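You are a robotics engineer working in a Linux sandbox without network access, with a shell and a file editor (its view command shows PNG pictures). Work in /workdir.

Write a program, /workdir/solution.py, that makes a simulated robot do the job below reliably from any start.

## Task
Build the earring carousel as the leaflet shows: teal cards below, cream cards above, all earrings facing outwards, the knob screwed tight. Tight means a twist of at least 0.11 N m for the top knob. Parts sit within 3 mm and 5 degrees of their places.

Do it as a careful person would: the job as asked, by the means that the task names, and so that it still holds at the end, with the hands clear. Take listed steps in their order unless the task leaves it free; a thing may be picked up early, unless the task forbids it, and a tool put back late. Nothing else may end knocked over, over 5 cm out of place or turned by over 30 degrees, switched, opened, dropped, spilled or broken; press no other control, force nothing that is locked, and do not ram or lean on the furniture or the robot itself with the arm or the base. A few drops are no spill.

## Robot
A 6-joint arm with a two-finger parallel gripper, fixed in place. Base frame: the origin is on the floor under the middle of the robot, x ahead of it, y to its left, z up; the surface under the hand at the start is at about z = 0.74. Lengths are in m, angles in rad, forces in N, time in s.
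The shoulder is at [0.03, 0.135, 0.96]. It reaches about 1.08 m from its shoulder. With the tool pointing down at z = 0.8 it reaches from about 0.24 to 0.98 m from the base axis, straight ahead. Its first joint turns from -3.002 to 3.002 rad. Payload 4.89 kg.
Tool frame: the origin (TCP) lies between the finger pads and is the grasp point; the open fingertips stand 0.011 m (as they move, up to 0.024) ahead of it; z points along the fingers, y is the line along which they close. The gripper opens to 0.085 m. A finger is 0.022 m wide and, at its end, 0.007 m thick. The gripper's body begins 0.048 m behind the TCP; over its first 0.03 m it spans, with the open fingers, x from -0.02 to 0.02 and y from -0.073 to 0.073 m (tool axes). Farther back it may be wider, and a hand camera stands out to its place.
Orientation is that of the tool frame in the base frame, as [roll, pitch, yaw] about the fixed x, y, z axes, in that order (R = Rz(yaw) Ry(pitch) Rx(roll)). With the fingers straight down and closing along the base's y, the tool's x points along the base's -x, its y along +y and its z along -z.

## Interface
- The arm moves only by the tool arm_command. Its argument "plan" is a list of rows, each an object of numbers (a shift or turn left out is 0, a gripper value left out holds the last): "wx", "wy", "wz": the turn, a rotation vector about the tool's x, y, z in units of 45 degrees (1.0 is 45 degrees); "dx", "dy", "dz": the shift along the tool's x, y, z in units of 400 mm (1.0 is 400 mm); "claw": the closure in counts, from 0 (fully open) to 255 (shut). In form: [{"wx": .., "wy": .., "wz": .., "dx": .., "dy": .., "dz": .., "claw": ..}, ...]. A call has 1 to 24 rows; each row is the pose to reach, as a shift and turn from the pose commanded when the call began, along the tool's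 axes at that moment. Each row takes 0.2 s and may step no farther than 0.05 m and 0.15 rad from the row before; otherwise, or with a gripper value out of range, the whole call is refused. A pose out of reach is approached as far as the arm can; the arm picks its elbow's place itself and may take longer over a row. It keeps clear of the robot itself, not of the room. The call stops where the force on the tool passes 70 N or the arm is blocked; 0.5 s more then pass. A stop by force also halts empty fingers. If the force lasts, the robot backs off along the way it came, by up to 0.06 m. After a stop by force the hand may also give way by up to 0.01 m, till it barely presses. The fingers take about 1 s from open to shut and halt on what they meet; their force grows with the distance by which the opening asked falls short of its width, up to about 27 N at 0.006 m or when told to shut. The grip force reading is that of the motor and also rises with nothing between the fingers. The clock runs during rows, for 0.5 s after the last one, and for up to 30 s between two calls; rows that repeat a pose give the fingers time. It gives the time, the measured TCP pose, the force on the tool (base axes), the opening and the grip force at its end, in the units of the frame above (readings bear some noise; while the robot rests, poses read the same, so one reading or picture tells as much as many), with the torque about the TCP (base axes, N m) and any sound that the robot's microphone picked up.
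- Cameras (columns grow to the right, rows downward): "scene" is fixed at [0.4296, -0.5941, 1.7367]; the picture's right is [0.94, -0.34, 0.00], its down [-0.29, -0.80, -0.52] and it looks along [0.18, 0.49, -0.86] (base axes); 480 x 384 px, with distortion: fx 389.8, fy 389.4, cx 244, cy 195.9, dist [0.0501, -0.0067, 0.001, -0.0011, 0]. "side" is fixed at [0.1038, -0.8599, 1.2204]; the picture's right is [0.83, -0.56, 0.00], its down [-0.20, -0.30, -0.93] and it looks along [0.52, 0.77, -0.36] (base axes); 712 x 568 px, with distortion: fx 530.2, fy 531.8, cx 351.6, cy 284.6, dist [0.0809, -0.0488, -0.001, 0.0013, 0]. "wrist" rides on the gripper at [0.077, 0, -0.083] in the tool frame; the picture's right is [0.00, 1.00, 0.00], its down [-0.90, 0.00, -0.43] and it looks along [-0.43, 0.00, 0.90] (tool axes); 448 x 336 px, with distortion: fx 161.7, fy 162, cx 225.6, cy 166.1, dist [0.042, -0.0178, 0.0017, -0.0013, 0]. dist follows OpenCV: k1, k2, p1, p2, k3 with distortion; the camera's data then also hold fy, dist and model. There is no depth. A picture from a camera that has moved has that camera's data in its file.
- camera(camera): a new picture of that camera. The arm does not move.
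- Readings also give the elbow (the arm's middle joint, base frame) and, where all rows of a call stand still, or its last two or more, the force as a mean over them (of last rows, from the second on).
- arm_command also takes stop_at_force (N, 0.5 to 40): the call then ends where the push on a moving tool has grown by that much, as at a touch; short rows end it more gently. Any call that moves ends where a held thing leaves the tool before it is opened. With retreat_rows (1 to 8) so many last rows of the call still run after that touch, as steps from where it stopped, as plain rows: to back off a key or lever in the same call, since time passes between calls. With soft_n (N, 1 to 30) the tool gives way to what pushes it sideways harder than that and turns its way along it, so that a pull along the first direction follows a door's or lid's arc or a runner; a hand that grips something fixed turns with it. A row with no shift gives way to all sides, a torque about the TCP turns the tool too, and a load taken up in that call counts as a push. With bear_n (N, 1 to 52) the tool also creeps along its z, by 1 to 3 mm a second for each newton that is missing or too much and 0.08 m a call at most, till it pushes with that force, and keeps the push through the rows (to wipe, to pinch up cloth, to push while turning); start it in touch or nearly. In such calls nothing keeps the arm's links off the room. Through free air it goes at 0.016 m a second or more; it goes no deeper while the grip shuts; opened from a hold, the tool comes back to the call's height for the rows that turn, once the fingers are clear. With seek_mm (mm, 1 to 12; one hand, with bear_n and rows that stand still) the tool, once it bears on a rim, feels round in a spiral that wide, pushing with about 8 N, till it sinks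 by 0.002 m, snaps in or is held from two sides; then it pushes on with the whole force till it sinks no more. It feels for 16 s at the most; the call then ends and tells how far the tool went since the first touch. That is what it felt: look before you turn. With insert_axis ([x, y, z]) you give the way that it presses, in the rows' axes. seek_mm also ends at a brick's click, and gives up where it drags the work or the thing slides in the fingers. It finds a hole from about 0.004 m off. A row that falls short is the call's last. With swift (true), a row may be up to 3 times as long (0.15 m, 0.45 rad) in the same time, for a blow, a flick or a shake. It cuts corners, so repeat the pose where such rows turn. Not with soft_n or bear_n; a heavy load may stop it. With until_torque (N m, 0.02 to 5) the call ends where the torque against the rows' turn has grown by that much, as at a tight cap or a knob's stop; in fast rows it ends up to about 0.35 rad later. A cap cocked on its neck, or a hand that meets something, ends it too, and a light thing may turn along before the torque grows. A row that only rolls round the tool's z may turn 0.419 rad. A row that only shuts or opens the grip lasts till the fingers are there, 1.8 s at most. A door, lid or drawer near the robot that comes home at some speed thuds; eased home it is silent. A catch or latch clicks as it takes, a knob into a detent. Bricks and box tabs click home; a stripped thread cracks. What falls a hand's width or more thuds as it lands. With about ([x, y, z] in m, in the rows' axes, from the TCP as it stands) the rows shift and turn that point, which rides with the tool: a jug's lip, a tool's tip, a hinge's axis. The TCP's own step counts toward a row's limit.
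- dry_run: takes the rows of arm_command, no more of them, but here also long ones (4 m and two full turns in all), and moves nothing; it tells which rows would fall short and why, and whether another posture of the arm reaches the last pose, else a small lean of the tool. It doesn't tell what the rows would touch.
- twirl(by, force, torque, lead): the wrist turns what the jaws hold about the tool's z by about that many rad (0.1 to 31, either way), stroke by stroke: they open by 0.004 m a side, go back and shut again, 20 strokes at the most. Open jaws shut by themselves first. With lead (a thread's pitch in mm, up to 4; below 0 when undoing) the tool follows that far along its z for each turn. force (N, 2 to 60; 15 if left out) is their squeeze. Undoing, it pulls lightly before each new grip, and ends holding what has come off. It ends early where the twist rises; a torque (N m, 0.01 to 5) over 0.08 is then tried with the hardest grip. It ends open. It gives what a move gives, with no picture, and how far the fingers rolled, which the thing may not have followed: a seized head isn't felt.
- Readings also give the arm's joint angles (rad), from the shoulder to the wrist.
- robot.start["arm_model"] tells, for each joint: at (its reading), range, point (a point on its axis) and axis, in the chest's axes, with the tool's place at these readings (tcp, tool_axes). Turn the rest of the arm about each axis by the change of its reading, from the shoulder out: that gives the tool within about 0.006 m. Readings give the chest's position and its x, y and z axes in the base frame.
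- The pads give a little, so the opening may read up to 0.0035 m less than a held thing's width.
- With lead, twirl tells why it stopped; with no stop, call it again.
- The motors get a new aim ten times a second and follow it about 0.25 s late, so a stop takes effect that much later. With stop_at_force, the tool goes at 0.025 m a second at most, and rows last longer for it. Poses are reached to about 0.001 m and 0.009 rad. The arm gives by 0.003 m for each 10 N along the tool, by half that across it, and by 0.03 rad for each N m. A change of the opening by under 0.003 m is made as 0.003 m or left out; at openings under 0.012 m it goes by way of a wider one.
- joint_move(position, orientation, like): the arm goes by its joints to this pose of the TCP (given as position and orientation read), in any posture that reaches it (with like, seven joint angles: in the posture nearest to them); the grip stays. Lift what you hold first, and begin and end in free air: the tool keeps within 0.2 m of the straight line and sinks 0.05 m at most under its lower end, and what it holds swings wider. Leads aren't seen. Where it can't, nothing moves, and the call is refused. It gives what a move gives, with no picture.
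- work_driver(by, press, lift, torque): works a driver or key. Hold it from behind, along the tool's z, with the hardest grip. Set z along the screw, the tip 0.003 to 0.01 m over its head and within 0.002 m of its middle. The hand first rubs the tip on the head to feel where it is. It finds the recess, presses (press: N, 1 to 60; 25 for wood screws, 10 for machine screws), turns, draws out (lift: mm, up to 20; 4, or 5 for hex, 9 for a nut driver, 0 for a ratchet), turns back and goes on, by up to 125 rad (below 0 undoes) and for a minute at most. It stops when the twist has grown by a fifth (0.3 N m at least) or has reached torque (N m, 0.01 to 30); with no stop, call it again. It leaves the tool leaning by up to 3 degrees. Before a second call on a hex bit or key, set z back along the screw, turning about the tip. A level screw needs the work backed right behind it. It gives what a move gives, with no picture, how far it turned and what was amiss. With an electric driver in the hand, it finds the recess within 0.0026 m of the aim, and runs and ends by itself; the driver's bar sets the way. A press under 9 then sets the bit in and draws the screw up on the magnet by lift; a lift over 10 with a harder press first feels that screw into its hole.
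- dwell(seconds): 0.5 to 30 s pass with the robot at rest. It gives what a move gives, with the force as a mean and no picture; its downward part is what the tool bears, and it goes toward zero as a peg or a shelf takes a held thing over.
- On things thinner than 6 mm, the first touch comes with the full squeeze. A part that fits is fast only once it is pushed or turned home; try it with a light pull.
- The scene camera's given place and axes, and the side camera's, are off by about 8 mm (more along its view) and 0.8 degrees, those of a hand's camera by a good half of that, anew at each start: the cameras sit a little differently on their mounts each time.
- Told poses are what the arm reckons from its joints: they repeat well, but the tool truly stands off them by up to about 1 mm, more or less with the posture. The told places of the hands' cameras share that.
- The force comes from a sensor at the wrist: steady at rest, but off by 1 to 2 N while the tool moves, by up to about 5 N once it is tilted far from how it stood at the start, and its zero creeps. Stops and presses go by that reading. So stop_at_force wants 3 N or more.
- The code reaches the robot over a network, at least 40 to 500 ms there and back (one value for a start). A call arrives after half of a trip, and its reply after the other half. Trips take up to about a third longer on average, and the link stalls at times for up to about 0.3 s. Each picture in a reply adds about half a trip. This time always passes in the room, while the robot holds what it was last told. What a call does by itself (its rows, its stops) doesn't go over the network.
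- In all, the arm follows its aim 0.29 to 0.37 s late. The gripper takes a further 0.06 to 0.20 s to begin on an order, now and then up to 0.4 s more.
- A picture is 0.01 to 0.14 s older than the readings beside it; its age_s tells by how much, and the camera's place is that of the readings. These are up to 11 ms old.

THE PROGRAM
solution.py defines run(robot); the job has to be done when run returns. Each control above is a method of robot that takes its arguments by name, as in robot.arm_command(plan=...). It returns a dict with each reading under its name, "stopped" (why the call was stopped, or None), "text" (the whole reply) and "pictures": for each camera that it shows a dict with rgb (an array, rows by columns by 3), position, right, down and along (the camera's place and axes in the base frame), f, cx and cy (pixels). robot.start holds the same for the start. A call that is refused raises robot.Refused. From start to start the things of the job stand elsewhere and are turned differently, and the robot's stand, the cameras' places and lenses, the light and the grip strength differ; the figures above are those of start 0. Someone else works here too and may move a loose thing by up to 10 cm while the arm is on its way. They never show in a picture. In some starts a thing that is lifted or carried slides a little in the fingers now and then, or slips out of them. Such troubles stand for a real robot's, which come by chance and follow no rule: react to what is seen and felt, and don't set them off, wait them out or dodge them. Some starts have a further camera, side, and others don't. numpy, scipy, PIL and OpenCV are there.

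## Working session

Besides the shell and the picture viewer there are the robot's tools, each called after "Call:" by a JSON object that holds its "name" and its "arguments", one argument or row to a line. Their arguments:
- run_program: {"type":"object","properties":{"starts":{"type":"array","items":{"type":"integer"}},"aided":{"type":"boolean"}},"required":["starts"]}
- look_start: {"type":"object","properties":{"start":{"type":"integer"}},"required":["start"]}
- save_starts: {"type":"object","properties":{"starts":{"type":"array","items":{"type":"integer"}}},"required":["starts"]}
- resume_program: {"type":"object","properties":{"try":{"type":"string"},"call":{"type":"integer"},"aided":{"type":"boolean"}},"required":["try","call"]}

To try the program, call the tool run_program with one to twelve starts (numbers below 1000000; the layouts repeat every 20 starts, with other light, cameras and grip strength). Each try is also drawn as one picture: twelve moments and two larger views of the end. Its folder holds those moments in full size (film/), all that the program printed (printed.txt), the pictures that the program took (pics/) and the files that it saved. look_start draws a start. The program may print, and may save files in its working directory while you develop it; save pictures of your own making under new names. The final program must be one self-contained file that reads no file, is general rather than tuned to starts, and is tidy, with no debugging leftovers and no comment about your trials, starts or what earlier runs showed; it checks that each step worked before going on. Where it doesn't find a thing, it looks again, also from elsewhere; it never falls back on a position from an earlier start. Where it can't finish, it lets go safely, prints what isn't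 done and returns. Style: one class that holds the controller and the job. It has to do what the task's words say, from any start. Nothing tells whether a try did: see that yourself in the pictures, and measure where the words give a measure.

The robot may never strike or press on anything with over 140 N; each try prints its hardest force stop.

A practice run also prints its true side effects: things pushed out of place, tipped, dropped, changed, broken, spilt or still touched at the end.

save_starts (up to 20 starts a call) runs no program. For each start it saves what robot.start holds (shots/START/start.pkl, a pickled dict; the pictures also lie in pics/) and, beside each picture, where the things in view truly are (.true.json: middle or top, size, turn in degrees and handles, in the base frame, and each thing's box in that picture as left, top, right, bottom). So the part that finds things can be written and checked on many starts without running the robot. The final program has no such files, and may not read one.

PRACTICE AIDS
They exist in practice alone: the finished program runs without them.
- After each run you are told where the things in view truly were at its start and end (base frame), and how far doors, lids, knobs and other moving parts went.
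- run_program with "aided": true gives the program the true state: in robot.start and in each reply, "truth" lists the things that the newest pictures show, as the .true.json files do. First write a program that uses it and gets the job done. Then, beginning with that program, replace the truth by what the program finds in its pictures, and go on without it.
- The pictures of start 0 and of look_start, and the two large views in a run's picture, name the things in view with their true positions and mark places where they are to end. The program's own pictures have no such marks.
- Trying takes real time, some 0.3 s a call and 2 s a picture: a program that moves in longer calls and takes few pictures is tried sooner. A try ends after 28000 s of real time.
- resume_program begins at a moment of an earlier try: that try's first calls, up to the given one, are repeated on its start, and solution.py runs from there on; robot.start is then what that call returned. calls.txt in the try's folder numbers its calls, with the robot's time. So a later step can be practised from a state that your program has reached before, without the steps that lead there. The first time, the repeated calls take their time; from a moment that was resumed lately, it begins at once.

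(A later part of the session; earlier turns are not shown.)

```bash
cd /workdir; cat src/c_arm.py
```

```text
# ------------------------------------------------------------------------------------------------ the robot and its job

UPPER_ARM, FOREARM, WRIST_ASIDE, WRIST_LINK, WRIST_TO_TCP = 0.425, 0.392, 0.127, 0.1, 0.242
LINK_RADIUS = 0.066
ROLL_LIMIT = 2.9
# The higher the upper arm rises, the less it can swing before it meets the robot's body: rises, and their limits.
SWING_RIGHT = (0.64, 0.77, 1.02, 1.6, 1.7), (-2.5, -2.05, -1.75, -1.75, -1.65)
SWING_LEFT = (1.7, 1.8), (1.7, 0.5)
LEVEL = 55 * DEG
CAMERA_MOUNT = shift(0.077, 0, -0.083) @ turn(y=-25.5 * DEG) @ turn(z=QUARTER)
TABLE_HEIGHT = 0.74
TALLEST = 0.34
PEDESTAL = np.array([0.19, 0.19, 0.8])
ROWS_PER_CALL = 24
ROW_TURN = 0.125
ROW_KEYS = ("dx", "dy", "dz", "wx", "wy", "wz")
ROW_UNITS = np.array([0.4, 0.4, 0.4, np.pi / 4, np.pi / 4, np.pi / 4])
ROOM = 20 * MM
HOVER = 40 * MM
SPARE = 18 * MM
TILTS = np.array([0, 15, -15, 30, -30, 40, -40, 48]) * DEG
WIDE_TILTS = np.array([0, 25, -25, 45, -45, 60, -60, 70, -70]) * DEG
PUSH_TILTS = np.array([0, 20, -20, 42, -42]) * DEG
PUSH_ASIDES = np.array([0, 14, -14]) * MM
YAWS = np.arange(16) * np.pi / 8
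ATTEMPTS = 8
PRESS_DEPTH = 3 * MM
FOOTHOLD, RUN_UP, STROKE = 10 * MM, 55 * MM, 70 * MM
TIGHT = 0.16
# How far a pose may be off along and about its axes: on the table, a card in its slot, and between the pads.
LOOSE = np.array([10 * MM, 10 * MM, 0, 0, 0, 5 * DEG])
SLACK = np.array([0.3 * MM, 1 * MM, 0.5 * MM, 0.5 * DEG, 1 * DEG, 0.5 * DEG])
SLIDE = np.array([0.3 * MM, 0.3 * MM, 3 * MM, 0, 0.5 * DEG, 5 * DEG])
SKID = np.array([3 * MM, 0.3 * MM, 3 * MM, 0, 2 * DEG, 5 * DEG])
# Where to try next, in mm, when a part lands on a rim.
ROUND_OFFSETS = [(0, 0)] + [(r * np.cos(a), r * np.sin(a)) for r in (1.3, 3.2) for a in np.arange(0, 6, 1.05) + r]
CARD_OFFSETS = ([(0, side * y) for y in (1.2, 2.4, 0.6, 1.8, 3.6, 3, 4.8, 6) for side in (-1, 1)]
                + [(x, y) for y in (0, -1.2, 1.2) for x in (0, -1.7, 1.7)])


class CarouselBuilder:
    """Controls the arm, keeps track of the things on the table and builds the carousel."""

    def __init__(self, robot):
        self.robot = robot
        self.reading = robot.start
        self.shoulder = np.add(robot.start["chest position"], robot.start["arm_model"]["point"][0])
        self.aim = self.tool()
        self.opening = FULL_OPENING
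        self.mount = CAMERA_MOUNT
        self.gains = white_balance(pinhole(robot.start["pictures"]["wrist"]))
        self.last_view = None
        self.table = TABLE_HEIGHT
        self.things = []
        self.missed, self.poked = [], []
        self.edge, self.edge_length = shift(-1, 0, TABLE_HEIGHT) @ turn(z=np.pi), 0.0
        self.clutter_gap = np.zeros(MAP_SIZE)
        self.clutter_top = np.full(MAP_SIZE, TABLE_HEIGHT + TALLEST)
        self.held = None
        self.in_hand = None

    # -------------------------------------------------------------------------------------------- the arm

    def tool(self):
        """The measured pose of the tool."""
        rotation = Rotation.from_euler("xyz", self.reading["orientation"]).as_rotvec()
        return shift(*self.reading["position"]) @ turn(*rotation)

    def wrist(self, pose):
        """The wrist at a tool pose: its place from the shoulder, the arm's swing, its link's way and its roll."""
        place = pose[:3, 3] - WRIST_TO_TCP * pose[:3, 2] - self.shoulder
        swing = np.arctan2(place[1], place[0]) - np.arcsin(min(WRIST_ASIDE / np.hypot(*place[:2]), 1))
        link = np.cross(pose[:3, 2], turn(z=swing)[:3, 1])
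        return place, swing, link, np.arctan2(link @ pose[:3, 1], -link @ pose[:3, 0])

    def links(self, pose):
        """The arm at a tool pose: points along its links, its stretch and its wrist's roll. None if out of reach."""
        wrist, swing, link, roll = self.wrist(pose)
        ahead, left, up = turn(z=swing)[:3, :3].T
        bend = wrist - WRIST_LINK * unit(link)
        end = bend - WRIST_ASIDE * left
        span = np.linalg.norm(end)
        if not (np.hypot(*wrist[:2]) > 0.27 and np.linalg.norm(link) > 0.24 and 0.2 < span < 0.806):
            return None
        rise = np.arctan2(end[2], end @ ahead) + np.arccos((UPPER_ARM ** 2 + span ** 2 - FOREARM ** 2)
                                                           / (2 * UPPER_ARM * span))
        elbow = UPPER_ARM * (np.cos(rise) * ahead + np.sin(rise) * up)
        forearm = end - elbow
        nod = np.arctan2(forearm @ ahead, forearm[2]) % (2 * np.pi) + np.arctan2(link[2], link @ ahead)
        if not (-1.0 < nod < 4.68 and np.interp(rise, *SWING_RIGHT) < swing < np.interp(rise, *SWING_LEFT)):
            return None
        bones = [(0.135 * left, elbow + 0.135 * left), (elbow, end), (end - 0.03 * left, bend),
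                 (bend - 0.03 * unit(link), wrist), (wrist - 0.03 * pose[:3, 2], wrist + 0.04 * pose[:3, 2])]
        bones = [np.linspace(a, b, int(np.linalg.norm(b - a) / 0.02) + 2) + self.shoulder for a, b in bones]
        hand = apply(pose, [np.zeros(3), CAMERA_MOUNT[:3, 3]])
        if min(cdist(hand, np.vstack(bones[:2])).min(), cdist(hand[:, :2], [self.shoulder[:2]]).min() - 0.03) < 0.14:
            return None
        return SimpleNamespace(points=np.vstack(bones), span=span, roll=roll, fold=-pose[:3, 2] @ left)

    def can_reach(self, pose):
        """Whether the arm can take a pose. A hand that lies nearly level must also be able to tip there on the spot."""
        if any(apart(pose, other, 3) < 0.05 and pose[:3, 2] @ other[:3, 2] > 0.9 for other in self.missed):
            return False
        shares = (1, 0.85, 0.7, 0.5, 0.3) if leaning(pose @ DOWN) > LEVEL else (1,)
        postures = (self.links(self.less_tipped(pose, share)) for share in shares)
        return all(posture and abs(posture.roll) < ROLL_LIMIT for posture in postures)

    def less_tipped(self, pose, share):
        return self.from_polar(self.polar(pose) * [1, 1, 1, 1, share, share]) if share < 1 else pose

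    def plan_for(self, poses):
        """The rows that lead to these poses from the one last commanded. A turn may go on past the half."""
        steps = [step_between(self.aim, pose) for pose in poses]
        for before, step in zip(steps, steps[1:]):
            if np.linalg.norm(step[3:] - before[3:]) > np.pi:
                step[3:] -= 2 * np.pi * unit(step[3:])
        return [dict(zip(ROW_KEYS, (step / ROW_UNITS).tolist())) for step in steps]

    def drive(self, poses, openings=None, retrace=True, **options):
        """Runs the tool through these poses, one a row. Returns whether it went all the way without a touch."""
        rows = [(pose, opening) for a, b, opening in zip([self.aim] + poses, poses, openings or [None] * len(poses))
                for pose in between(a, b, 48 * MM, 0.14)]
        for first in range(0, len(rows), ROWS_PER_CALL):
            batch, widths = map(list, zip(*rows[first:first + ROWS_PER_CALL]))
            plan = self.plan_for(batch)
            for row, opening in zip(plan, widths):
                if opening is not None:
                    self.opening, row["claw"] = opening, round(255 * (1 - opening / FULL_OPENING))
            self.reading = self.robot.arm_command(plan=plan, **options)
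            stop = self.reading["stopped"]
            if stop and "as much as was asked" in stop:
                self.aim = nearest_on([self.aim] + batch, self.tool())
                return False
            if stop:
                self.aim = self.tool()
                self.missed += [self.aim] if "blocked" in stop else []
                raise RuntimeError(f"the arm {stop}")
            trail, self.aim = [self.aim] + batch, batch[-1]
            if self.held and not self.gripping(self.held):
                raise RuntimeError(f"the {self.held.name} has left the fingers")
            error = step_between(self.aim, self.tool())
            if np.linalg.norm(error[:3]) > 15 * MM or np.linalg.norm(error[3:]) > 4 * DEG:
                self.aim = self.tool()
                if retrace:
                    self.missed.append(poses[-1])
                    reached = np.argmin([separation(self.aim, pose) for pose in trail[1:]])
                    self.drive(trail[reached::-1], retrace=False)
                raise RuntimeError("the arm did not get where it was sent")
            if not options and len(batch) > 3:
                # The commanded pose is only known by adding up the steps, so it is kept near the measured one.
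                self.aim = self.aim @ nudge(error * np.where(np.abs(error) > [1.3 * MM] * 3 + [9e-3] * 3, 0.7, 0.2))
        return True

    def gripping(self, thing):
        """Whether the fingers stand about as far apart as they do on this thing."""
        return abs(self.reading["width"] - thing.model.width) < max(thing.model.width / 3, MM)

    def glide(self, target, stride=20 * MM, **options):
        """Moves in a straight line. Returns whether it went all the way."""
        return self.drive(between(self.aim, target, stride, ROW_TURN), **options)

    def rise(self, height, stride=20 * MM):
        self.glide(shift(z=height) @ self.aim, stride)

    def set_opening(self, opening):
        self.drive([self.aim] * 3, [opening] * 3)

    def within_reach(self, pose):
        """The pose, drawn towards the middle of the arm's reach or stood more upright as far as it has to be."""
        if self.links(pose):
            return pose
        distance, bearing = self.polar(pose)[:2]
        outward = np.array([4 * MM * np.sign(0.55 - distance), 0, 0, 0, 0, 0])
        forward = -np.sign(bearing) * 6 * MM / distance * np.array([0, 1, 0, 1, 0, 0])
        for k in range(1, 75):
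            for option in (self.from_polar(self.polar(pose) + k * outward), self.less_tipped(pose, max(1 - k / 50, 0)),
                           self.from_polar(self.polar(pose) + k * forward)):
                if self.links(option):
                    return option
        return pose

    def polar(self, pose):
        """A pose as distance and bearing from the first joint, height, yaw as the wrist counts it, and lean."""
        x, y = pose[:2, 3] - self.shoulder[:2]
        axis = np.cross(pose[:3, 2], [0, 0, 1])
        lean = unit(axis) * np.arctan2(np.linalg.norm(axis), -pose[2, 2])
        _, swing, _, roll = self.wrist(pose)
        yaw = swing - roll + wrap(heading(turn(*-lean) @ pose @ DOWN) - swing + roll)
        return np.r_[np.hypot(x, y), np.arctan2(y, x), pose[2, 3], yaw, apply(turn(z=-yaw), lean)[:2]]

    def from_polar(self, point):
        distance, bearing, z, yaw, *lean = point
        x, y = self.shoulder[:2] + distance * np.array([np.cos(bearing), np.sin(bearing)])
        return shift(x, y, z) @ turn(z=yaw) @ turn(*lean) @ DOWN

    def along(self, corners, stride):
        """Poses along a path that is straight between polar corners, eased at both ends."""
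        points = resample(corners, np.arange(len(corners)), np.linspace(0, len(corners) - 1, 4 * len(corners) + 20))
        fine = [self.within_reach(self.from_polar(point)) for point in points]
        steps = np.array([step_between(a, b) for a, b in zip(fine, fine[1:])])
        rows = np.r_[0, np.cumsum(np.maximum(np.linalg.norm(steps[:, :3], axis=1) / stride,
                                             np.linalg.norm(steps[:, 3:], axis=1) / ROW_TURN) + 1e-9)]
        count = int(rows[-1]) + 3
        pace = np.cumsum(np.minimum(1, 0.4 * np.minimum(np.arange(1, count + 1), np.arange(count, 0, -1))))
        paced = resample(points, rows, pace / pace[-1] * rows[-1])
        return [self.within_reach(self.from_polar(point)) for point in paced]

    def route(self, thing, start, end):
        """A level path for a thing between two points: over bare table, in easy reach and clear of the edge."""
        room = np.minimum(self.room(thing), 1.05 - np.linalg.norm(MAP_POINTS - self.shoulder[:2], axis=-1))
        cost = (1 + 10 * np.maximum(1 - room / (thing.model.radius + 2.5 * ROOM), 0) ** 2
                + 15 * (self.beyond_edge(MAP_POINTS) < min(self.beyond_edge(start), self.beyond_edge(end)) - ROOM))
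        if thing is not self.held:
            cost += 200 * np.maximum(1 - room / thing.model.extent, 0)
        return cheapest_path(cost, start[:2], end[:2])

    def stations(self, origin, target):
        """Polar points of the way between two poses, before heights are chosen. A load keeps over bare table."""
        start, end = self.polar(origin), self.polar(target)
        turning = np.linalg.norm((end - start)[3:])
        for pose in origin, target:
            if leaning(pose @ DOWN) > LEVEL and turning > 0.3 and apart(origin, target) > MM:
                via = self.less_tipped(pose, 0.3)
                return np.vstack([self.stations(origin, via), self.stations(via, target)])
        shares = np.linspace(0, 1, int(max(apart(origin, target) / 0.015, turning / 0.15)) + 3)
        points = resample([start, end], [0, 1], shares)
        if self.held and apart(origin, target) > 30 * MM:
            centre = apply(self.in_hand, self.held.model.centre)
            path = self.route(self.held, apply(origin, centre), apply(target, centre))
            lengths = lengths_along(path)
            points[:, 3:] = resample([start[3:], end[3:]], [0.1, 0.9], shares)
            for point, place in zip(points, resample(path, lengths, shares * lengths[-1])):
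                x, y = place - self.from_polar(point)[:2, :3] @ centre - self.shoulder[:2]
                point[:2] = np.hypot(x, y), np.arctan2(y, x)
        return points

    def rehearse(self, path):
        """Has the robot check a path without moving. The end of one that it can't follow is shunned from then on."""
        poses = path[::-(len(path) // ROWS_PER_CALL + 1)][::-1]
        report = self.robot.dry_run(plan=self.plan_for(poses)).get("would fall short") or ""
        rows = [int(row) for row in re.findall(r"\d+", report.split("(")[0])]
        if len(rows) > 2 or len(poses) in rows:
            self.missed.append(path[-1])
            raise RuntimeError("the arm can't get there")

    def travel(self, target, opening=None):
        """Goes to the target, on the way no higher than it takes to keep clear."""
        opening = self.opening if opening is None else opening
        widest, obstacles = max(self.opening, opening), self.obstacles(self.held)
        ends = [(pose, self.gaps(pose, width, obstacles, loaded=True))
                for pose, width in ((self.aim, self.opening), (target, opening))]
        points = self.stations(self.aim, target)
        for point in points[1:-1]:
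            pose = self.from_polar(point)
            least = np.minimum(np.minimum(*(gaps - MM + 0.15 * separation(pose, end) for end, gaps in ends)), 15 * MM)
            for point[2] in np.arange(point[2], max(point[2] + MM, self.table + 0.5), 10 * MM):
                if np.all(self.gaps(self.within_reach(self.from_polar(point)), widest, obstacles, loaded=True) > least):
                    break
        heights = ndimage.maximum_filter1d(points[:, 2], 3)
        points[:, 2] = np.minimum(np.maximum.accumulate(heights), np.maximum.accumulate(heights[::-1])[::-1])
        corners = np.vstack([self.polar(self.aim), points, self.polar(target)])
        path = self.along(corners, (35 if self.held else 45) * MM) + [target]
        self.rehearse(path)
        clear = np.argmax([pose[2, 3] > points[0, 2] - 10 * MM for pose in path])
        self.drive(path, [self.opening] * clear + [opening] * (len(path) - clear))

    # -------------------------------------------------------------------------------------------- keeping clear

    def obstacles(self, but=None):
        points = [apply(thing.pose, thing.model.skin) for thing in self.things if thing is not but]
        return cKDTree(np.vstack(points + [np.zeros((1, 3))]))

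    def beyond_edge(self, points):
        """How far points lie beyond the table's near edge."""
        return (points[..., :2] - self.edge[:2, 3]) @ self.edge[:2, 0]

    def table_top(self):
        """The cells of the map that lie on the table and under no clutter."""
        sideways = np.abs((MAP_POINTS - self.edge[:2, 3]) @ self.edge[:2, 1])
        return (self.clutter_gap > 0) & (self.beyond_edge(MAP_POINTS) < 0) & (sideways < self.edge_length / 2)

    def room(self, but=None):
        """For each cell of the map, how far it is to anything but bare table; below zero inside such a thing."""
        bare = self.table_top()
        for thing in self.things:
            if thing is not but:
                bare &= ~hull_of(apply(thing.pose, thing.model.skin))
        return depth_within(bare)

    def gaps(self, pose, opening, obstacles, loaded=False):
        """Margins at a pose: of reach; fingers, hand, arm and load to the things; all to furniture and clutter."""
        posture, hand = self.links(pose), hand_shape(round(opening / MM))
        arm = posture.points if posture else apply(pose, [[0, 0, -WRIST_TO_TCP]])
        # Fingertips may come close to what a part stands on, so they count as a little higher than they are.
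        fingers, body = apply(pose, hand.fingers) + [0, 0, 6 * MM], apply(pose, hand.body)
        load = body[:1]
        if loaded and self.held:
            load = apply(pose @ self.in_hand, self.held.model.skin[::3])
            load = np.vstack([load, load - [0, 0, self.held.model.sag]])

        def to_things(points, radius=0.0):
            return obstacles.query(points, distance_upper_bound=ROOM + radius)[0].min() - radius

        def to_furniture(points, radius=0.0):
            to_table = apply(inverse(self.edge), points)[:, ::2].max(axis=1)
            return np.minimum(to_table, (np.abs(points) - PEDESTAL).max(axis=1)).min() - radius

        def to_clutter(points, radius=0.0):
            cells = cells_of(points)
            return np.maximum(self.clutter_gap[cells], points[:, 2] - self.clutter_top[cells]).min() - radius

        whole = np.vstack([fingers, body, load])
        return np.minimum(ROOM, [1 if posture else -1,
                                 to_things(fingers), to_things(body), to_things(arm, LINK_RADIUS), to_things(load),
                                 *(min(to(whole), to(arm, LINK_RADIUS)) for to in (to_furniture, to_clutter))])

    def effort(self, pose, opening, obstacles, leeway=0.0):
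        """How awkward a pose is; infinite if it can't be taken. Clutter is mapped too large: leeway allows for it."""
        if not self.can_reach(pose):
            return np.inf
        gaps, posture = self.gaps(pose, opening, obstacles), self.links(pose)
        if min(gaps[:-1].min(), gaps[-1] + leeway) < 4 * MM:
            return np.inf
        return (2 * np.sum((1 - gaps / ROOM) ** 2) + 0.3 * max(abs(posture.roll) - 2, 0)
                + 10 * max(0.33 - posture.span, 0, posture.span - 0.77, posture.fold - 0.65))

    def detour(self, pose):
        """A small cost for the way from where the hand is."""
        change = np.abs(self.polar(pose) - self.polar(self.aim))
        return 0.06 * change[3] + 0.3 * change[:3].sum()
```

Call:
{"name": "run_program", "arguments": {
  "starts": [183,184,185,186,187,188,189,190,191,192,193,194],
  "aided": false
}}

```text
start 183: the program ran to its end; ended at 878 s after 383 calls; force stops 0; side effects: none; picture: runs/070_start183/film.png
truly, at the start (base frame, m): carousel foot middle [0.628, -0.001, 0.842], turned -95.0 degrees; bearing ring middle [0.637, 0.35, 0.745], turned 12.0 degrees; spacer tube middle [0.492, 0.218, 0.767], turned 173.0 degrees; large tier middle [0.62, 0.18, 0.76], turned -84.0 degrees; earring card middle [0.758, 0.251, 0.782], turned -85.0 degrees; earring card middle [0.777, 0.048, 0.782], turned -85.0 degrees; earring card middle [0.693, -0.202, 0.782], turned -80.0 degrees; earring card middle [0.704, -0.269, 0.782], turned -80.0 degrees; small tier middle [0.485, -0.2, 0.775], turned 87.0 degrees; earring card middle [0.765, 0.184, 0.782], turned -85.0 degrees; earring card middle [0.783, -0.019, 0.782], turned -85.0 degrees; earring card middle [0.681,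 -0.135, 0.782], turned -80.0 degrees; earring card middle [0.727, -0.403, 0.782], turned -80.0 degrees; top knob middle [0.539, -0.379, 0.749], turned -95.0 degrees; earring card middle [0.716, -0.336, 0.782], turned -80.0 degrees; card rack middle [0.706, -0.269, 0.751], turned -80.0 degrees
truly, at the end (base frame, m): carousel foot middle [0.628, -0.001, 0.842], turned -95.0 degrees; bearing ring middle [0.628, 0.0, 0.761], turned 34.0 degrees; spacer tube middle [0.628, 0.0, 0.834], turned 171.0 degrees; large tier middle [0.628, -0.001, 0.786], turned -91.0 degrees; earring card middle [0.567, 0.0, 0.806], turned -91.0 degrees; earring card middle [0.688, -0.001, 0.806], turned 89.0 degrees; earring card middle [0.628, 0.06, 0.806], turned 179.0 degrees; earring card middle [0.627, -0.061, 0.806], turned -1.0 degrees; small tier middle [0.628, -0.001, 0.896], turned 89.0 degrees; earring card middle [0.627, -0.044, 0.901], turned -1.0 degrees; earring card middle [0.629, 0.042, 0.901], turned 179.0 degrees; earring card middle [0.669, -0.002, 0.901], turned 89.0 degrees; earring card middle [0.585, -0.001, 0.901], turned -91.0 degrees; top knob middle [0.628, -0.001, 0.941], turned -92.0 degrees; earring card middle [0.77, 0.116, 0.782], turned -85.0 degrees
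The carousel is built.

start 184: the program ran to its end; ended at 884 s after 427 calls; force stops 0; side effects: none; picture: runs/070_start184/film.png
truly, at the start (base frame, m): carousel foot middle [0.591, -0.166, 0.842], turned -94.0 degrees; bearing ring middle [0.609, 0.195, 0.745], turned 50.0 degrees; spacer tube middle [0.55, 0.229, 0.767], turned -92.0 degrees; large tier middle [0.591, 0.057, 0.76], turned 89.0 degrees; earring card middle [0.754, 0.245, 0.782], turned -78.0 degrees; earring card middle [0.797, 0.046, 0.782], turned -78.0 degrees; earring card middle [0.752, -0.28, 0.782], turned -86.0 degrees; earring card middle [0.756, -0.348, 0.782], turned -86.0 degrees; small tier middle [0.54, -0.413, 0.775], turned 1.0 degrees; earring card middle [0.768, 0.179, 0.782], turned -78.0 degrees; earring card middle [0.811, -0.021, 0.782], turned -78.0 degrees; earring card middle [0.747, -0.213, 0.782], turned -86.0 degrees; earring card middle [0.766, -0.484, 0.782], turned -86.0 degrees; top knob middle [0.743, -0.62, 0.749], turned 9.0 degrees
truly, at the end (base frame, m): carousel foot middle [0.591, -0.166, 0.842], turned -94.0 degrees; bearing ring middle [0.591, -0.167, 0.761], turned 99.0 degrees; spacer tube middle [0.591, -0.166, 0.834], turned -85.0 degrees; large tier middle [0.59, -0.166, 0.786], turned 90.0 degrees; earring card middle [0.591, -0.106, 0.806], turned -180.0 degrees; earring card middle [0.591, -0.227, 0.806], turned 0.0 degrees; earring card middle [0.651, -0.167, 0.806], turned 90.0 degrees; earring card middle [0.53, -0.167, 0.806], turned -90.0 degrees; small tier middle [0.59, -0.166, 0.896], turned 1.0 degrees; earring card middle [0.59, -0.124, 0.901], turned -179.0 degrees; earring card middle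 [0.592, -0.209, 0.901], turned 1.0 degrees; earring card middle [0.632, -0.166, 0.901], turned 91.0 degrees; earring card middle [0.548, -0.167, 0.901], turned -89.0 degrees; top knob middle [0.591, -0.166, 0.941], turned 20.0 degrees; earring card middle [0.761, -0.416, 0.782], turned -86.0 degrees; card rack middle [0.758, -0.348, 0.751], turned -86.0 degrees
Setback at teal card 1: the rack is not where it was.
The carousel is built.

start 185: the program ran to its end; ended at 944 s after 383 calls; force stops 0; side effects: none; picture: runs/070_start185/film.png
truly, at the start (base frame, m): carousel foot middle [0.632, -0.101, 0.842], turned 21.0 degrees; bearing ring middle [1.007, 0.184, 0.745], turned -172.0 degrees; spacer tube middle [0.677, 0.358, 0.767], turned -74.0 degrees; large tier middle [0.575, 0.157, 0.76], turned -152.0 degrees; earring card middle [0.819, 0.391, 0.782], turned -79.0 degrees; earring card middle [0.857, 0.191, 0.782], turned -79.0 degrees; earring card middle [0.847, -0.142, 0.782], turned -95.0 degrees; earring card middle [0.841, -0.209, 0.782], turned -95.0 degrees; small tier middle [0.635, -0.289, 0.775], turned -122.0 degrees; earring card middle [0.831, 0.324, 0.782], turned -79.0 degrees; earring card middle [0.87, 0.124, 0.782], turned -79.0 degrees; earring card middle [0.853, -0.074, 0.782], turned -95.0 degrees; earring card middle [0.83, -0.345, 0.782], turned -95.0 degrees; top knob middle [0.751, -0.44, 0.749], turned 165.0 degrees
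truly, at the end (base frame, m): carousel foot middle [0.632, -0.101, 0.842], turned 21.0 degrees; bearing ring middle [0.632, -0.1, 0.761], turned 179.0 degrees; spacer tube middle [0.633, -0.101, 0.834], turned -88.0 degrees; large tier middle [0.632, -0.101, 0.786], turned -157.0 degrees; earring card middle [0.688, -0.077, 0.806], turned 113.0 degrees; earring card middle [0.576, -0.124, 0.806], turned -67.0 degrees; earring card middle [0.609, -0.045, 0.806], turned -157.0 degrees; earring card middle [0.656, -0.157, 0.806], turned 23.0 degrees; small tier middle [0.633, -0.101, 0.896], turned -157.0 degrees; earring card middle [0.616, -0.063, 0.901], turned -157.0 degrees; earring card middle [0.65, -0.14, 0.901], turned 23.0 degrees; earring card middle [0.671, -0.085, 0.901], turned 113.0 degrees; earring card middle [0.594, -0.118, 0.901], turned -67.0 degrees; top knob middle [0.632, -0.101, 0.941], turned -11.0 degrees; earring card middle [0.836, -0.277, 0.782], turned -95.0 degrees; card rack middle [0.844, -0.21, 0.751], turned -95.0 degrees
Setback at the ring: the fingers did not close on the ring.
The carousel is built.

start 186: the program ran to its end; ended at 889 s after 418 calls; force stops 0; side effects: none; picture: runs/070_start186/film.png
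truly, at the start (base frame, m): carousel foot middle [0.585, -0.198, 0.842], turned -90.0 degrees; bearing ring middle [0.86, -0.101, 0.745], turned -102.0 degrees; spacer tube middle [0.666, -0.052, 0.767], turned -161.0 degrees; large tier middle [0.518, -0.015, 0.76], turned -93.0 degrees; earring card middle [0.724, 0.147, 0.782], turned -84.0 degrees; earring card middle [0.747, -0.056, 0.782], turned -84.0 degrees; earring card middle [0.727, -0.364, 0.782], turned -90.0 degrees; earring card middle [0.727, -0.432, 0.782], turned -90.0 degrees; small tier middle [0.619, -0.365, 0.775], turned -176.0 degrees; earring card middle [0.731, 0.079, 0.782], turned -84.0 degrees; earring card middle [0.754, -0.123, 0.782], turned -84.0 degrees; earring card middle [0.728, -0.296, 0.782], turned -90.0 degrees; earring card middle [0.727, -0.568, 0.782], turned -90.0 degrees; top knob middle [0.433, -0.296, 0.749], turned 113.0 degrees
truly, at the end (base frame, m): carousel foot middle [0.585, -0.198, 0.842], turned -90.0 degrees; bearing ring middle [0.585, -0.197, 0.761], turned -94.0 degrees; spacer tube middle [0.585, -0.198, 0.834], turned -159.0 degrees; large tier middle [0.585, -0.197, 0.786], turned -92.0 degrees; earring card middle [0.587, -0.137, 0.806], turned 178.0 degrees; earring card middle [0.583, -0.258, 0.806], turned -2.0 degrees; earring card middle [0.645, -0.2, 0.806], turned 88.0 degrees; earring card middle [0.524, -0.195, 0.806], turned -92.0 degrees; small tier middle [0.584, -0.198, 0.896], turned 178.0 degrees; earring card middle [0.626, -0.2, 0.901], turned 88.0 degrees; earring card middle [0.583, -0.241, 0.901], turned -2.0 degrees; earring card middle [0.587, -0.156, 0.901], turned 178.0 degrees; earring card middle [0.542, -0.197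, 0.901], turned -92.0 degrees; top knob middle [0.585, -0.198, 0.941], turned 114.0 degrees; earring card middle [0.74, 0.012, 0.782], turned -84.0 degrees; card rack middle [0.741, 0.012, 0.751], turned -84.0 degrees
Setback at the ring: the arm stopped in row 5: the held thing left the tool; the commanded pose is now the measured one.
The carousel is built.

start 187: the program ran to its end; ended at 1255 s after 566 calls; force stops 0; side effects: none; picture: runs/070_start187/film.png
truly, at the start (base frame, m): carousel foot middle [0.448, -0.451, 0.842], turned -22.0 degrees; bearing ring middle [0.634, -0.566, 0.745], turned -15.0 degrees; spacer tube middle [0.526, -0.125, 0.767], turned 50.0 degrees; large tier middle [0.599, -0.327, 0.76], turned 135.0 degrees; earring card middle [0.909, -0.282, 0.782], turned -137.0 degrees; earring card middle [0.759, -0.42, 0.782], turned -137.0 degrees; earring card middle [0.375, -0.733, 0.782], turned -136.0 degrees; earring card middle [0.326, -0.78, 0.782], turned -136.0 degrees; small tier middle [0.242, -0.567, 0.775], turned -41.0 degrees; earring card middle [0.859, -0.328, 0.782], turned -137.0 degrees; earring card middle [0.709, -0.466, 0.782], turned -137.0 degrees; earring card middle [0.424, -0.685, 0.782], turned -136.0 degrees; earring card middle [0.229, -0.875, 0.782], turned -136.0 degrees; top knob middle [0.234, -0.961, 0.749], turned -102.0 degrees; card rack middle [0.328, -0.782, 0.751], turned -136.0 degrees; earring card middle [0.278, -0.828, 0.782], turned -136.0 degrees
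truly, at the end (base frame, m): carousel foot middle [0.448, -0.451, 0.842], turned -22.0 degrees; bearing ring middle [0.449, -0.451, 0.761], turned -41.0 degrees; spacer tube middle [0.448, -0.451, 0.834], turned 47.0 degrees; large tier middle [0.448, -0.451, 0.786], turned 137.0 degrees; earring card middle [0.488, -0.408, 0.806], turned 137.0 degrees; earring card middle [0.403, -0.411, 0.806], turned -133.0 degrees; earring card middle [0.492, -0.493, 0.806], turned 47.0 degrees; earring card middle [0.406, -0.496, 0.806], turned -43.0 degrees; small tier middle [0.448, -0.451, 0.896], turned -42.0 degrees; earring card middle [0.416, -0.422, 0.901], turned -132.0 degrees; earring card middle [0.476, -0.419, 0.901], turned 138.0 degrees; earring card middle [0.478, -0.48, 0.901], turned 48.0 degrees; earring card middle [0.419, -0.483, 0.901], turned -42.0 degrees; top knob middle [0.448, -0.451, 0.941], turned -133.0 degrees; earring card middle [0.809, -0.374, 0.782], turned -137.0 degrees
Setback at the large tier: the large tier slid in the fingers.
Setback at teal card 4: the arm stopped in row 7: the held thing left the tool; the commanded pose is now the measured one.
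Setback at cream card 3: the arm stopped in row 15: the held thing left the tool; the commanded pose is now the measured one.
The carousel is built.

start 188: the program ran to its end; ended at 850 s after 400 calls; force stops 0; side effects: none; picture: runs/070_start188/film.png
truly, at the start (base frame, m): carousel foot middle [0.64, -0.179, 0.842], turned 119.0 degrees; bearing ring middle [0.759, 0.367, 0.745], turned 171.0 degrees; spacer tube middle [0.776, 0.039, 0.767], turned -51.0 degrees; large tier middle [0.646, 0.201, 0.76], turned 46.0 degrees; earring card middle [0.891, 0.217, 0.782], turned -97.0 degrees; earring card middle [0.864, 0.014, 0.782], turned -97.0 degrees; earring card middle [0.873, -0.331, 0.782], turned -104.0 degrees; earring card middle [0.857, -0.397, 0.782], turned -104.0 degrees; small tier middle [0.686, -0.381, 0.775], turned 51.0 degrees; earring card middle [0.882, 0.149, 0.782], turned -97.0 degrees; earring card middle [0.856, -0.053, 0.782], turned -97.0 degrees; earring card middle [0.889, -0.265, 0.782], turned -104.0 degrees; earring card middle [0.824, -0.529, 0.782], turned -104.0 degrees; top knob middle [0.793, -0.146, 0.749], turned -80.0 degrees; earring card middle [0.84, -0.463, 0.782], turned -104.0 degrees
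truly, at the end (base frame, m): carousel foot middle [0.64, -0.179, 0.842], turned 119.0 degrees; bearing ring middle [0.64, -0.178, 0.761], turned 176.0 degrees; spacer tube middle [0.639, -0.179, 0.834], turned -44.0 degrees; large tier middle [0.639, -0.179, 0.786], turned 48.0 degrees; earring card middle [0.68, -0.134, 0.806], turned 138.0 degrees; earring card middle [0.684, -0.22, 0.806], turned 48.0 degrees; earring card middle [0.599, -0.224, 0.806], turned -42.0 degrees; earring card middle [0.595, -0.138, 0.806], turned -132.0 degrees; small tier middle [0.639, -0.178, 0.896], turned 49.0 degrees; earring card middle [0.611, -0.21, 0.901], turned -41.0 degrees; earring card middle [0.671, -0.207, 0.901], turned 49.0 degrees; earring card middle [0.667, -0.148, 0.901], turned 139.0 degrees; earring card middle [0.608, -0.151, 0.901], turned -131.0 degrees; top knob middle [0.64, -0.179, 0.941], turned -70.0 degrees; earring card middle [0.873, 0.082, 0.782], turned -97.0 degrees
The carousel is built.

start 189: the program ran to its end; ended at 994 s after 402 calls; force stops 0; side effects: none; picture: runs/070_start189/film.png
truly, at the start (base frame, m): carousel foot middle [0.607, -0.035, 0.842], turned -56.0 degrees; bearing ring middle [0.887, 0.292, 0.745], turned -19.0 degrees; spacer tube middle [0.562, 0.434, 0.767], turned -1.0 degrees; large tier middle [0.646, 0.164, 0.76], turned -97.0 degrees; earring card middle [0.893, 0.216, 0.782], turned -86.0 degrees; earring card middle [0.908, 0.013, 0.782], turned -86.0 degrees; earring card middle [0.766, -0.274, 0.782], turned -93.0 degrees; earring card middle [0.762, -0.342, 0.782], turned -93.0 degrees; small tier middle [0.613, -0.237, 0.775], turned -68.0 degrees; earring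 card middle [0.898, 0.149, 0.782], turned -86.0 degrees; earring card middle [0.913, -0.055, 0.782], turned -86.0 degrees; earring card middle [0.769, -0.206, 0.782], turned -93.0 degrees; earring card middle [0.756, -0.478, 0.782], turned -93.0 degrees; top knob middle [0.86, -0.406, 0.749], turned 13.0 degrees; earring card middle [0.759, -0.41, 0.782], turned -93.0 degrees; card rack middle [0.764, -0.342, 0.751], turned -93.0 degrees
truly, at the end (base frame, m): carousel foot middle [0.607, -0.035, 0.842], turned -56.0 degrees; bearing ring middle [0.606, -0.035, 0.761], turned -21.0 degrees; spacer tube middle [0.607, -0.035, 0.834], turned -1.0 degrees; large tier middle [0.606, -0.035, 0.786], turned -112.0 degrees; earring card middle [0.55, -0.013, 0.806], turned -112.0 degrees; earring card middle [0.662, -0.058, 0.806], turned 68.0 degrees; earring card middle [0.583, -0.091, 0.806], turned -22.0 degrees; earring card middle [0.63, 0.021, 0.806], turned 158.0 degrees; small tier middle [0.606, -0.035, 0.896], turned -112.0 degrees; earring card middle [0.59, -0.075, 0.901], turned -22.0 degrees; earring card middle [0.566, -0.02, 0.901], turned -112.0 degrees; earring card middle [0.621, 0.003, 0.901], turned 158.0 degrees; earring card middle [0.645, -0.052, 0.901], turned 68.0 degrees; top knob middle [0.607, -0.035, 0.941], turned 15.0 degrees
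Setback at teal card 2: the arm stopped in row 4: the held thing left the tool; the commanded pose is now the measured one.
The carousel is built.

start 190: the program ran to its end; ended at 902 s after 382 calls; force stops 0; side effects: none; picture: runs/070_start190/film.png
truly, at the start (base frame, m): carousel foot middle [0.607, 0.173, 0.842], turned -102.0 degrees; bearing ring middle [0.756, 0.241, 0.745], turned 83.0 degrees; spacer tube middle [0.913, 0.557, 0.767], turned -125.0 degrees; large tier middle [0.487, 0.422, 0.76], turned -96.0 degrees; earring card middle [0.736, 0.631, 0.782], turned -90.0 degrees; earring card middle [0.736, 0.427, 0.782], turned -90.0 degrees; earring card middle [0.773, 0.076, 0.782], turned -84.0 degrees; earring card middle [0.78, 0.009, 0.782], turned -84.0 degrees; small tier middle [0.64, -0.018, 0.775], turned -117.0 degrees; earring card middle [0.736, 0.563, 0.782], turned -90.0 degrees; earring card middle [0.737, 0.359, 0.782], turned -90.0 degrees; earring card middle [0.766, 0.144, 0.782], turned -84.0 degrees; earring card middle [0.793, -0.127, 0.782], turned -84.0 degrees; top knob middle [0.52, -0.115, 0.749], turned -161.0 degrees; card rack middle [0.782, 0.009, 0.751], turned -84.0 degrees; earring card middle [0.786, -0.059, 0.782], turned -84.0 degrees
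truly, at the end (base frame, m): carousel foot middle [0.607, 0.173, 0.842], turned -102.0 degrees; bearing ring middle [0.606, 0.173, 0.761], turned 147.0 degrees; spacer tube middle [0.607, 0.173, 0.834], turned -94.0 degrees; large tier middle [0.606, 0.172, 0.786], turned -115.0 degrees; earring card middle [0.632, 0.227, 0.806], turned 155.0 degrees; earring card middle [0.552, 0.199, 0.806], turned -115.0 degrees; earring card middle [0.661, 0.146, 0.806], turned 65.0 degrees; earring card middle [0.581, 0.117, 0.806], turned -25.0 degrees; small tier middle [0.607, 0.173, 0.896], turned -116.0 degrees; earring card middle [0.569, 0.192, 0.901], turned -116.0 degrees; earring card middle [0.589, 0.134, 0.901], turned -26.0 degrees; earring card middle [0.625, 0.211, 0.901], turned 154.0 degrees; earring card middle [0.644, 0.154, 0.901], turned 64.0 degrees; top knob middle [0.607, 0.173, 0.941], turned -156.0 degrees; earring card middle [0.785, -0.059, 0.782], turned -84.0 degrees; card rack middle [0.781, 0.009, 0.751], turned -84.0 degrees
Setback at teal card 3: the arm stopped in row 4: the held thing left the tool; the commanded pose is now the measured one.
The carousel is built.

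start 191: the program ran to its end; ended at 905 s after 374 calls; force stops 0; side effects: none; picture: runs/070_start191/film.png
truly, at the start (base frame, m): carousel foot middle [0.532, -0.056, 0.842], turned 172.0 degrees; bearing ring middle [0.886, 0.09, 0.745], turned 169.0 degrees; spacer tube middle [0.885, 0.333, 0.767], turned 95.0 degrees; large tier middle [0.508, 0.149, 0.76], turned 127.0 degrees; earring card middle [0.717, 0.298, 0.782], turned -93.0 degrees; earring card middle [0.708, 0.094, 0.782], turned -93.0 degrees; earring card middle [0.692, -0.143, 0.782], turned -81.0 degrees; earring card middle [0.703, -0.21, 0.782], turned -81.0 degrees; small tier middle [0.493, -0.291, 0.775], turned 85.0 degrees; earring card middle [0.714, 0.23, 0.782], turned -93.0 degrees; earring card middle [0.705, 0.026, 0.782], turned -93.0 degrees; earring card middle [0.681, -0.076, 0.782], turned -81.0 degrees; earring card middle [0.725, -0.344, 0.782], turned -81.0 degrees; top knob middle [0.58, -0.431, 0.749], turned -57.0 degrees; earring card middle [0.711, 0.162, 0.782], turned -93.0 degrees; card rack middle [0.713, 0.162, 0.751], turned -93.0 degrees
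truly, at the end (base frame, m): carousel foot middle [0.532, -0.056, 0.842], turned 172.0 degrees; bearing ring middle [0.532, -0.056, 0.761], turned 111.0 degrees; spacer tube middle [0.532, -0.057, 0.834], turned 91.0 degrees; large tier middle [0.532, -0.057, 0.786], turned 113.0 degrees; earring card middle [0.588, -0.034, 0.806], turned 113.0 degrees; earring card middle [0.508, -0.003, 0.806], turned -157.0 degrees; earring card middle [0.555, -0.113, 0.806], turned 23.0 degrees; earring card middle [0.478, -0.08, 0.806], turned -67.0 degrees; small tier middle [0.532, -0.056, 0.896], turned 113.0 degrees; earring card middle [0.548, -0.096, 0.901], turned 23.0 degrees; earring card middle [0.571, -0.04, 0.901], turned 113.0 degrees; earring card middle [0.516, -0.018, 0.901], turned -157.0 degrees; earring card middle [0.493, -0.073, 0.901], turned -67.0 degrees; top knob middle [0.532, -0.056, 0.941], turned -49.0 degrees; earring card middle [0.711, 0.162, 0.782], turned -93.0 degrees; card rack middle [0.714, 0.162, 0.751], turned -93.0 degrees
The carousel is built.

start 192: the program ran to its end; ended at 918 s after 407 calls; force stops 0; side effects: none; picture: runs/070_start192/film.png
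truly, at the start (base frame, m): carousel foot middle [0.655, -0.044, 0.842], turned -105.0 degrees; bearing ring middle [0.573, 0.361, 0.745], turned -157.0 degrees; spacer tube middle [0.648, 0.474, 0.767], turned 87.0 degrees; large tier middle [0.596, 0.183, 0.76], turned -155.0 degrees; earring card middle [0.846, 0.406, 0.782], turned -88.0 degrees; earring card middle [0.854, 0.202, 0.782], turned -88.0 degrees; earring card middle [0.798, -0.146, 0.782], turned -94.0 degrees; earring card middle [0.793, -0.214, 0.782], turned -94.0 degrees; small tier middle [0.424, -0.232, 0.775], turned 86.0 degrees; earring card middle [0.849, 0.338, 0.782], turned -88.0 degrees; earring card middle [0.857, 0.134, 0.782], turned -88.0 degrees; earring card middle [0.802, -0.078, 0.782], turned -94.0 degrees; earring card middle [0.784, -0.349, 0.782], turned -94.0 degrees; top knob middle [0.648, -0.363, 0.749], turned -147.0 degrees
truly, at the end (base frame, m): carousel foot middle [0.655, -0.044, 0.842], turned -105.0 degrees; bearing ring middle [0.656, -0.045, 0.761], turned -154.0 degrees; spacer tube middle [0.656, -0.045, 0.834], turned 66.0 degrees; large tier middle [0.656, -0.044, 0.786], turned -155.0 degrees; earring card middle [0.711, -0.019, 0.806], turned 115.0 degrees; earring card middle [0.601, -0.07, 0.806], turned -65.0 degrees; earring card middle [0.68, -0.099, 0.806], turned 25.0 degrees; earring card middle [0.631, 0.011, 0.806], turned -155.0 degrees; small tier middle [0.655, -0.045, 0.896], turned 116.0 degrees; earring card middle [0.638, -0.007, 0.901], turned -154.0 degrees; earring card middle [0.617, -0.063, 0.901], turned -64.0 degrees; earring card middle [0.693, -0.026, 0.901], turned 116.0 degrees; earring card middle [0.674, -0.083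, 0.901], turned 26.0 degrees; top knob middle [0.655, -0.044, 0.941], turned 169.0 degrees; earring card middle [0.789, -0.281, 0.782], turned -94.0 degrees; card rack middle [0.795, -0.214, 0.751], turned -94.0 degrees
The carousel is built.

start 193: the program ran to its end; ended at 987 s after 413 calls; force stops 0; side effects: none; picture: runs/070_start193/film.png
truly, at the start (base frame, m): carousel foot middle [0.636, -0.115, 0.842], turned 17.0 degrees; bearing ring middle [0.883, 0.186, 0.745], turned -119.0 degrees; spacer tube middle [0.907, -0.067, 0.767], turned -18.0 degrees; large tier middle [0.611, 0.109, 0.76], turned -112.0 degrees; earring card middle [0.78, 0.196, 0.782], turned -83.0 degrees; earring card middle [0.805, -0.007, 0.782], turned -83.0 degrees; earring card middle [0.839, -0.29, 0.782], turned -92.0 degrees; earring card middle [0.836, -0.358, 0.782], turned -92.0 degrees; small tier middle [0.669, -0.335, 0.775], turned 168.0 degrees; earring card middle [0.788, 0.128, 0.782], turned -83.0 degrees; earring card middle [0.814, -0.074, 0.782], turned -83.0 degrees; earring card middle [0.842, -0.222, 0.782], turned -92.0 degrees; earring card middle [0.83, -0.494, 0.782], turned -92.0 degrees; top knob middle [0.629, -0.454, 0.749], turned 80.0 degrees; earring card middle [0.797, 0.061, 0.782], turned -83.0 degrees; card rack middle [0.799, 0.061, 0.751], turned -83.0 degrees
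truly, at the end (base frame, m): carousel foot middle [0.636, -0.115, 0.842], turned 17.0 degrees; bearing ring middle [0.636, -0.115, 0.761], turned -135.0 degrees; spacer tube middle [0.636, -0.115, 0.834], turned -20.0 degrees; large tier middle [0.636, -0.114, 0.786], turned -110.0 degrees; earring card middle [0.657, -0.058, 0.806], turned 160.0 degrees; earring card middle [0.616, -0.172, 0.806], turned -20.0 degrees; earring card middle [0.693, -0.135, 0.806], turned 70.0 degrees; earring card middle [0.579, -0.095, 0.806], turned -110.0 degrees; small tier middle [0.636, -0.114, 0.896], turned 158.0 degrees; earring card middle [0.675, -0.13, 0.901], turned 68.0 degrees; earring card middle [0.652, -0.075, 0.901], turned 158.0 degrees; earring card middle [0.621, -0.152, 0.901], turned -22.0 degrees; earring card middle [0.597, -0.098, 0.901], turned -112.0 degrees; top knob middle [0.636, -0.115, 0.941], turned 90.0 degrees; earring card middle [0.797, 0.061, 0.782], turned -83.0 degrees
Setback at the ring: the arm stopped in row 6: the held thing left the tool; the commanded pose is now the measured one.
The carousel is built.

start 194: the program ran to its end; ended at 1243 s after 545 calls; force stops 0; side effects: none; picture: runs/070_start194/film.png
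truly, at the start (base frame, m): carousel foot middle [0.649, -0.251, 0.842], turned 170.0 degrees; bearing ring middle [0.57, 0.277, 0.745], turned 94.0 degrees; spacer tube middle [0.759, 0.253, 0.767], turned 179.0 degrees; large tier middle [0.556, -0.02, 0.76], turned 169.0 degrees; earring card middle [0.856, 0.143, 0.782], turned -99.0 degrees; earring card middle [0.826, -0.059, 0.782], turned -99.0 degrees; earring card middle [0.802, -0.364, 0.782], turned -90.0 degrees; earring card middle [0.801, -0.432, 0.782], turned -90.0 degrees; small tier middle [0.577, -0.514, 0.775], turned 179.0 degrees; earring card middle [0.846, 0.075, 0.782], turned -99.0 degrees; earring card middle [0.816, -0.126, 0.782], turned -99.0 degrees; earring card middle [0.802, -0.296, 0.782], turned -90.0 degrees; earring card middle [0.801, -0.568, 0.782], turned -90.0 degrees; top knob middle [0.79, -0.643, 0.749], turned -22.0 degrees
truly, at the end (base frame, m): carousel foot middle [0.649, -0.251, 0.842], turned 170.0 degrees; bearing ring middle [0.649, -0.252, 0.761], turned 90.0 degrees; spacer tube middle [0.649, -0.252, 0.834], turned 179.0 degrees; large tier middle [0.649, -0.252, 0.786], turned 155.0 degrees; earring card middle [0.674, -0.197, 0.806], turned 155.0 degrees; earring card middle [0.704, -0.277, 0.806], turned 65.0 degrees; earring card middle [0.624, -0.307, 0.806], turned -25.0 degrees; earring card middle [0.594, -0.226, 0.806], turned -115.0 degrees; small tier middle [0.649, -0.251, 0.896], turned 154.0 degrees; earring card middle [0.667, -0.213, 0.901], turned 154.0 degrees; earring card middle [0.687, -0.269, 0.901], turned 64.0 degrees; earring card middle [0.631, -0.29, 0.901], turned -26.0 degrees; earring card middle [0.611, -0.233, 0.901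], turned -116.0 degrees; top knob middle [0.649, -0.251, 0.941], turned 10.0 degrees; earring card middle [0.836, 0.008, 0.782], turned -98.0 degrees; card rack middle [0.803, -0.432, 0.751], turned -90.0 degrees
Setback at the large tier: the arm stopped in row 6: the held thing left the tool; the commanded pose is now the measured one.
Setback at teal card 2: the arm stopped in row 11: the held thing left the tool; the commanded pose is now the measured one.
Setback at teal card 4: the arm stopped in row 18: the held thing left the tool; the commanded pose is now the measured one.
The carousel is built.
```

```bash
cd /workdir; ls runs/070_start183 runs/070_start183/film; grep -i twirl runs/070_start18[3-5]/calls.txt | cut -c1-200; cat chk.py | head -60
```

```text
runs/070_start183:
calls.txt
film
film.png
pics
printed.txt
solution.py

runs/070_start183/film:
00_0s.png
01_24s.png
02_77s.png
03_118s.png
04_153s.png
05_197s.png
06_248s.png
07_308s.png
08_384s.png
09_509s.png
10_714s.png
11_878s.png
runs/070_start183/calls.txt:257 574.9 s twirl
runs/070_start183/calls.txt:258 638.6 s twirl
runs/070_start183/calls.txt:259 664.6 s twirl
runs/070_start183/calls.txt:260 677.4 s twirl
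runs/070_start184/calls.txt:288 582.2 s twirl
runs/070_start184/calls.txt:289 644.8 s twirl
runs/070_start184/calls.txt:290 671.0 s twirl
runs/070_start184/calls.txt:291 683.1 s twirl
runs/070_start185/calls.txt:274 625.3 s twirl
runs/070_start185/calls.txt:275 691.4 s twirl
runs/070_start185/calls.txt:276 728.9 s twirl
runs/070_start185/calls.txt:277 741.9 s twirl
# usage: chk.py <run prefixes>: end state of aided dev runs, from the last truth of each thing
import sys,glob,pickle,numpy as np
for f in sorted(sum((glob.glob(f'runs/{p}*/log.pkl') for p in sys.argv[1:]),[])):
    L=pickle.load(open(f,'rb')); log=open(f.replace('log.pkl','log.txt')).read().splitlines()
    T=[]
    for tr in [v['truth'] for v in L['views'][-6:]]+[L['calls'][-1][2].get('truth',[])]:
        for a in tr: T=[b for b in T if not(b['name']==a['name'] and np.linalg.norm(np.subtract(a['centre'],b['centre']))<.02)]+[a]
    foot=[a for a in T if a['name']=='carousel foot']
    c=np.array(foot[0]['centre'][:2]) if foot else np.zeros(2); bad=[]; n=0
    for a in T:
        d=np.array(a['centre'][:2])-c
        if a['name']=='earring card' and np.hypot(*d)<.08:
            out=(np.degrees(np.arctan2(d[1],d[0]))-a['yaw']+90+180)%360-180; n+=1
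            if abs(out)>6 or a['tilt']>4 or min(abs(a['centre'][2]-z) for z in(.806,.901))>.0015: bad.append((a['centre'],round(out),a['tilt']))
    P=[l for l in log if 'PRINT' in l]
    print(f[5:17],P[-1][:60] if P else '','setbacks',sum('Setback' in l for l in P),'drops',sum('left the' in l for l in P),'cards',n,'bad',bad,'MOVED',sum('MOVED' in l for l in log),'BUG',sum('BUG' in l for l in log))
```

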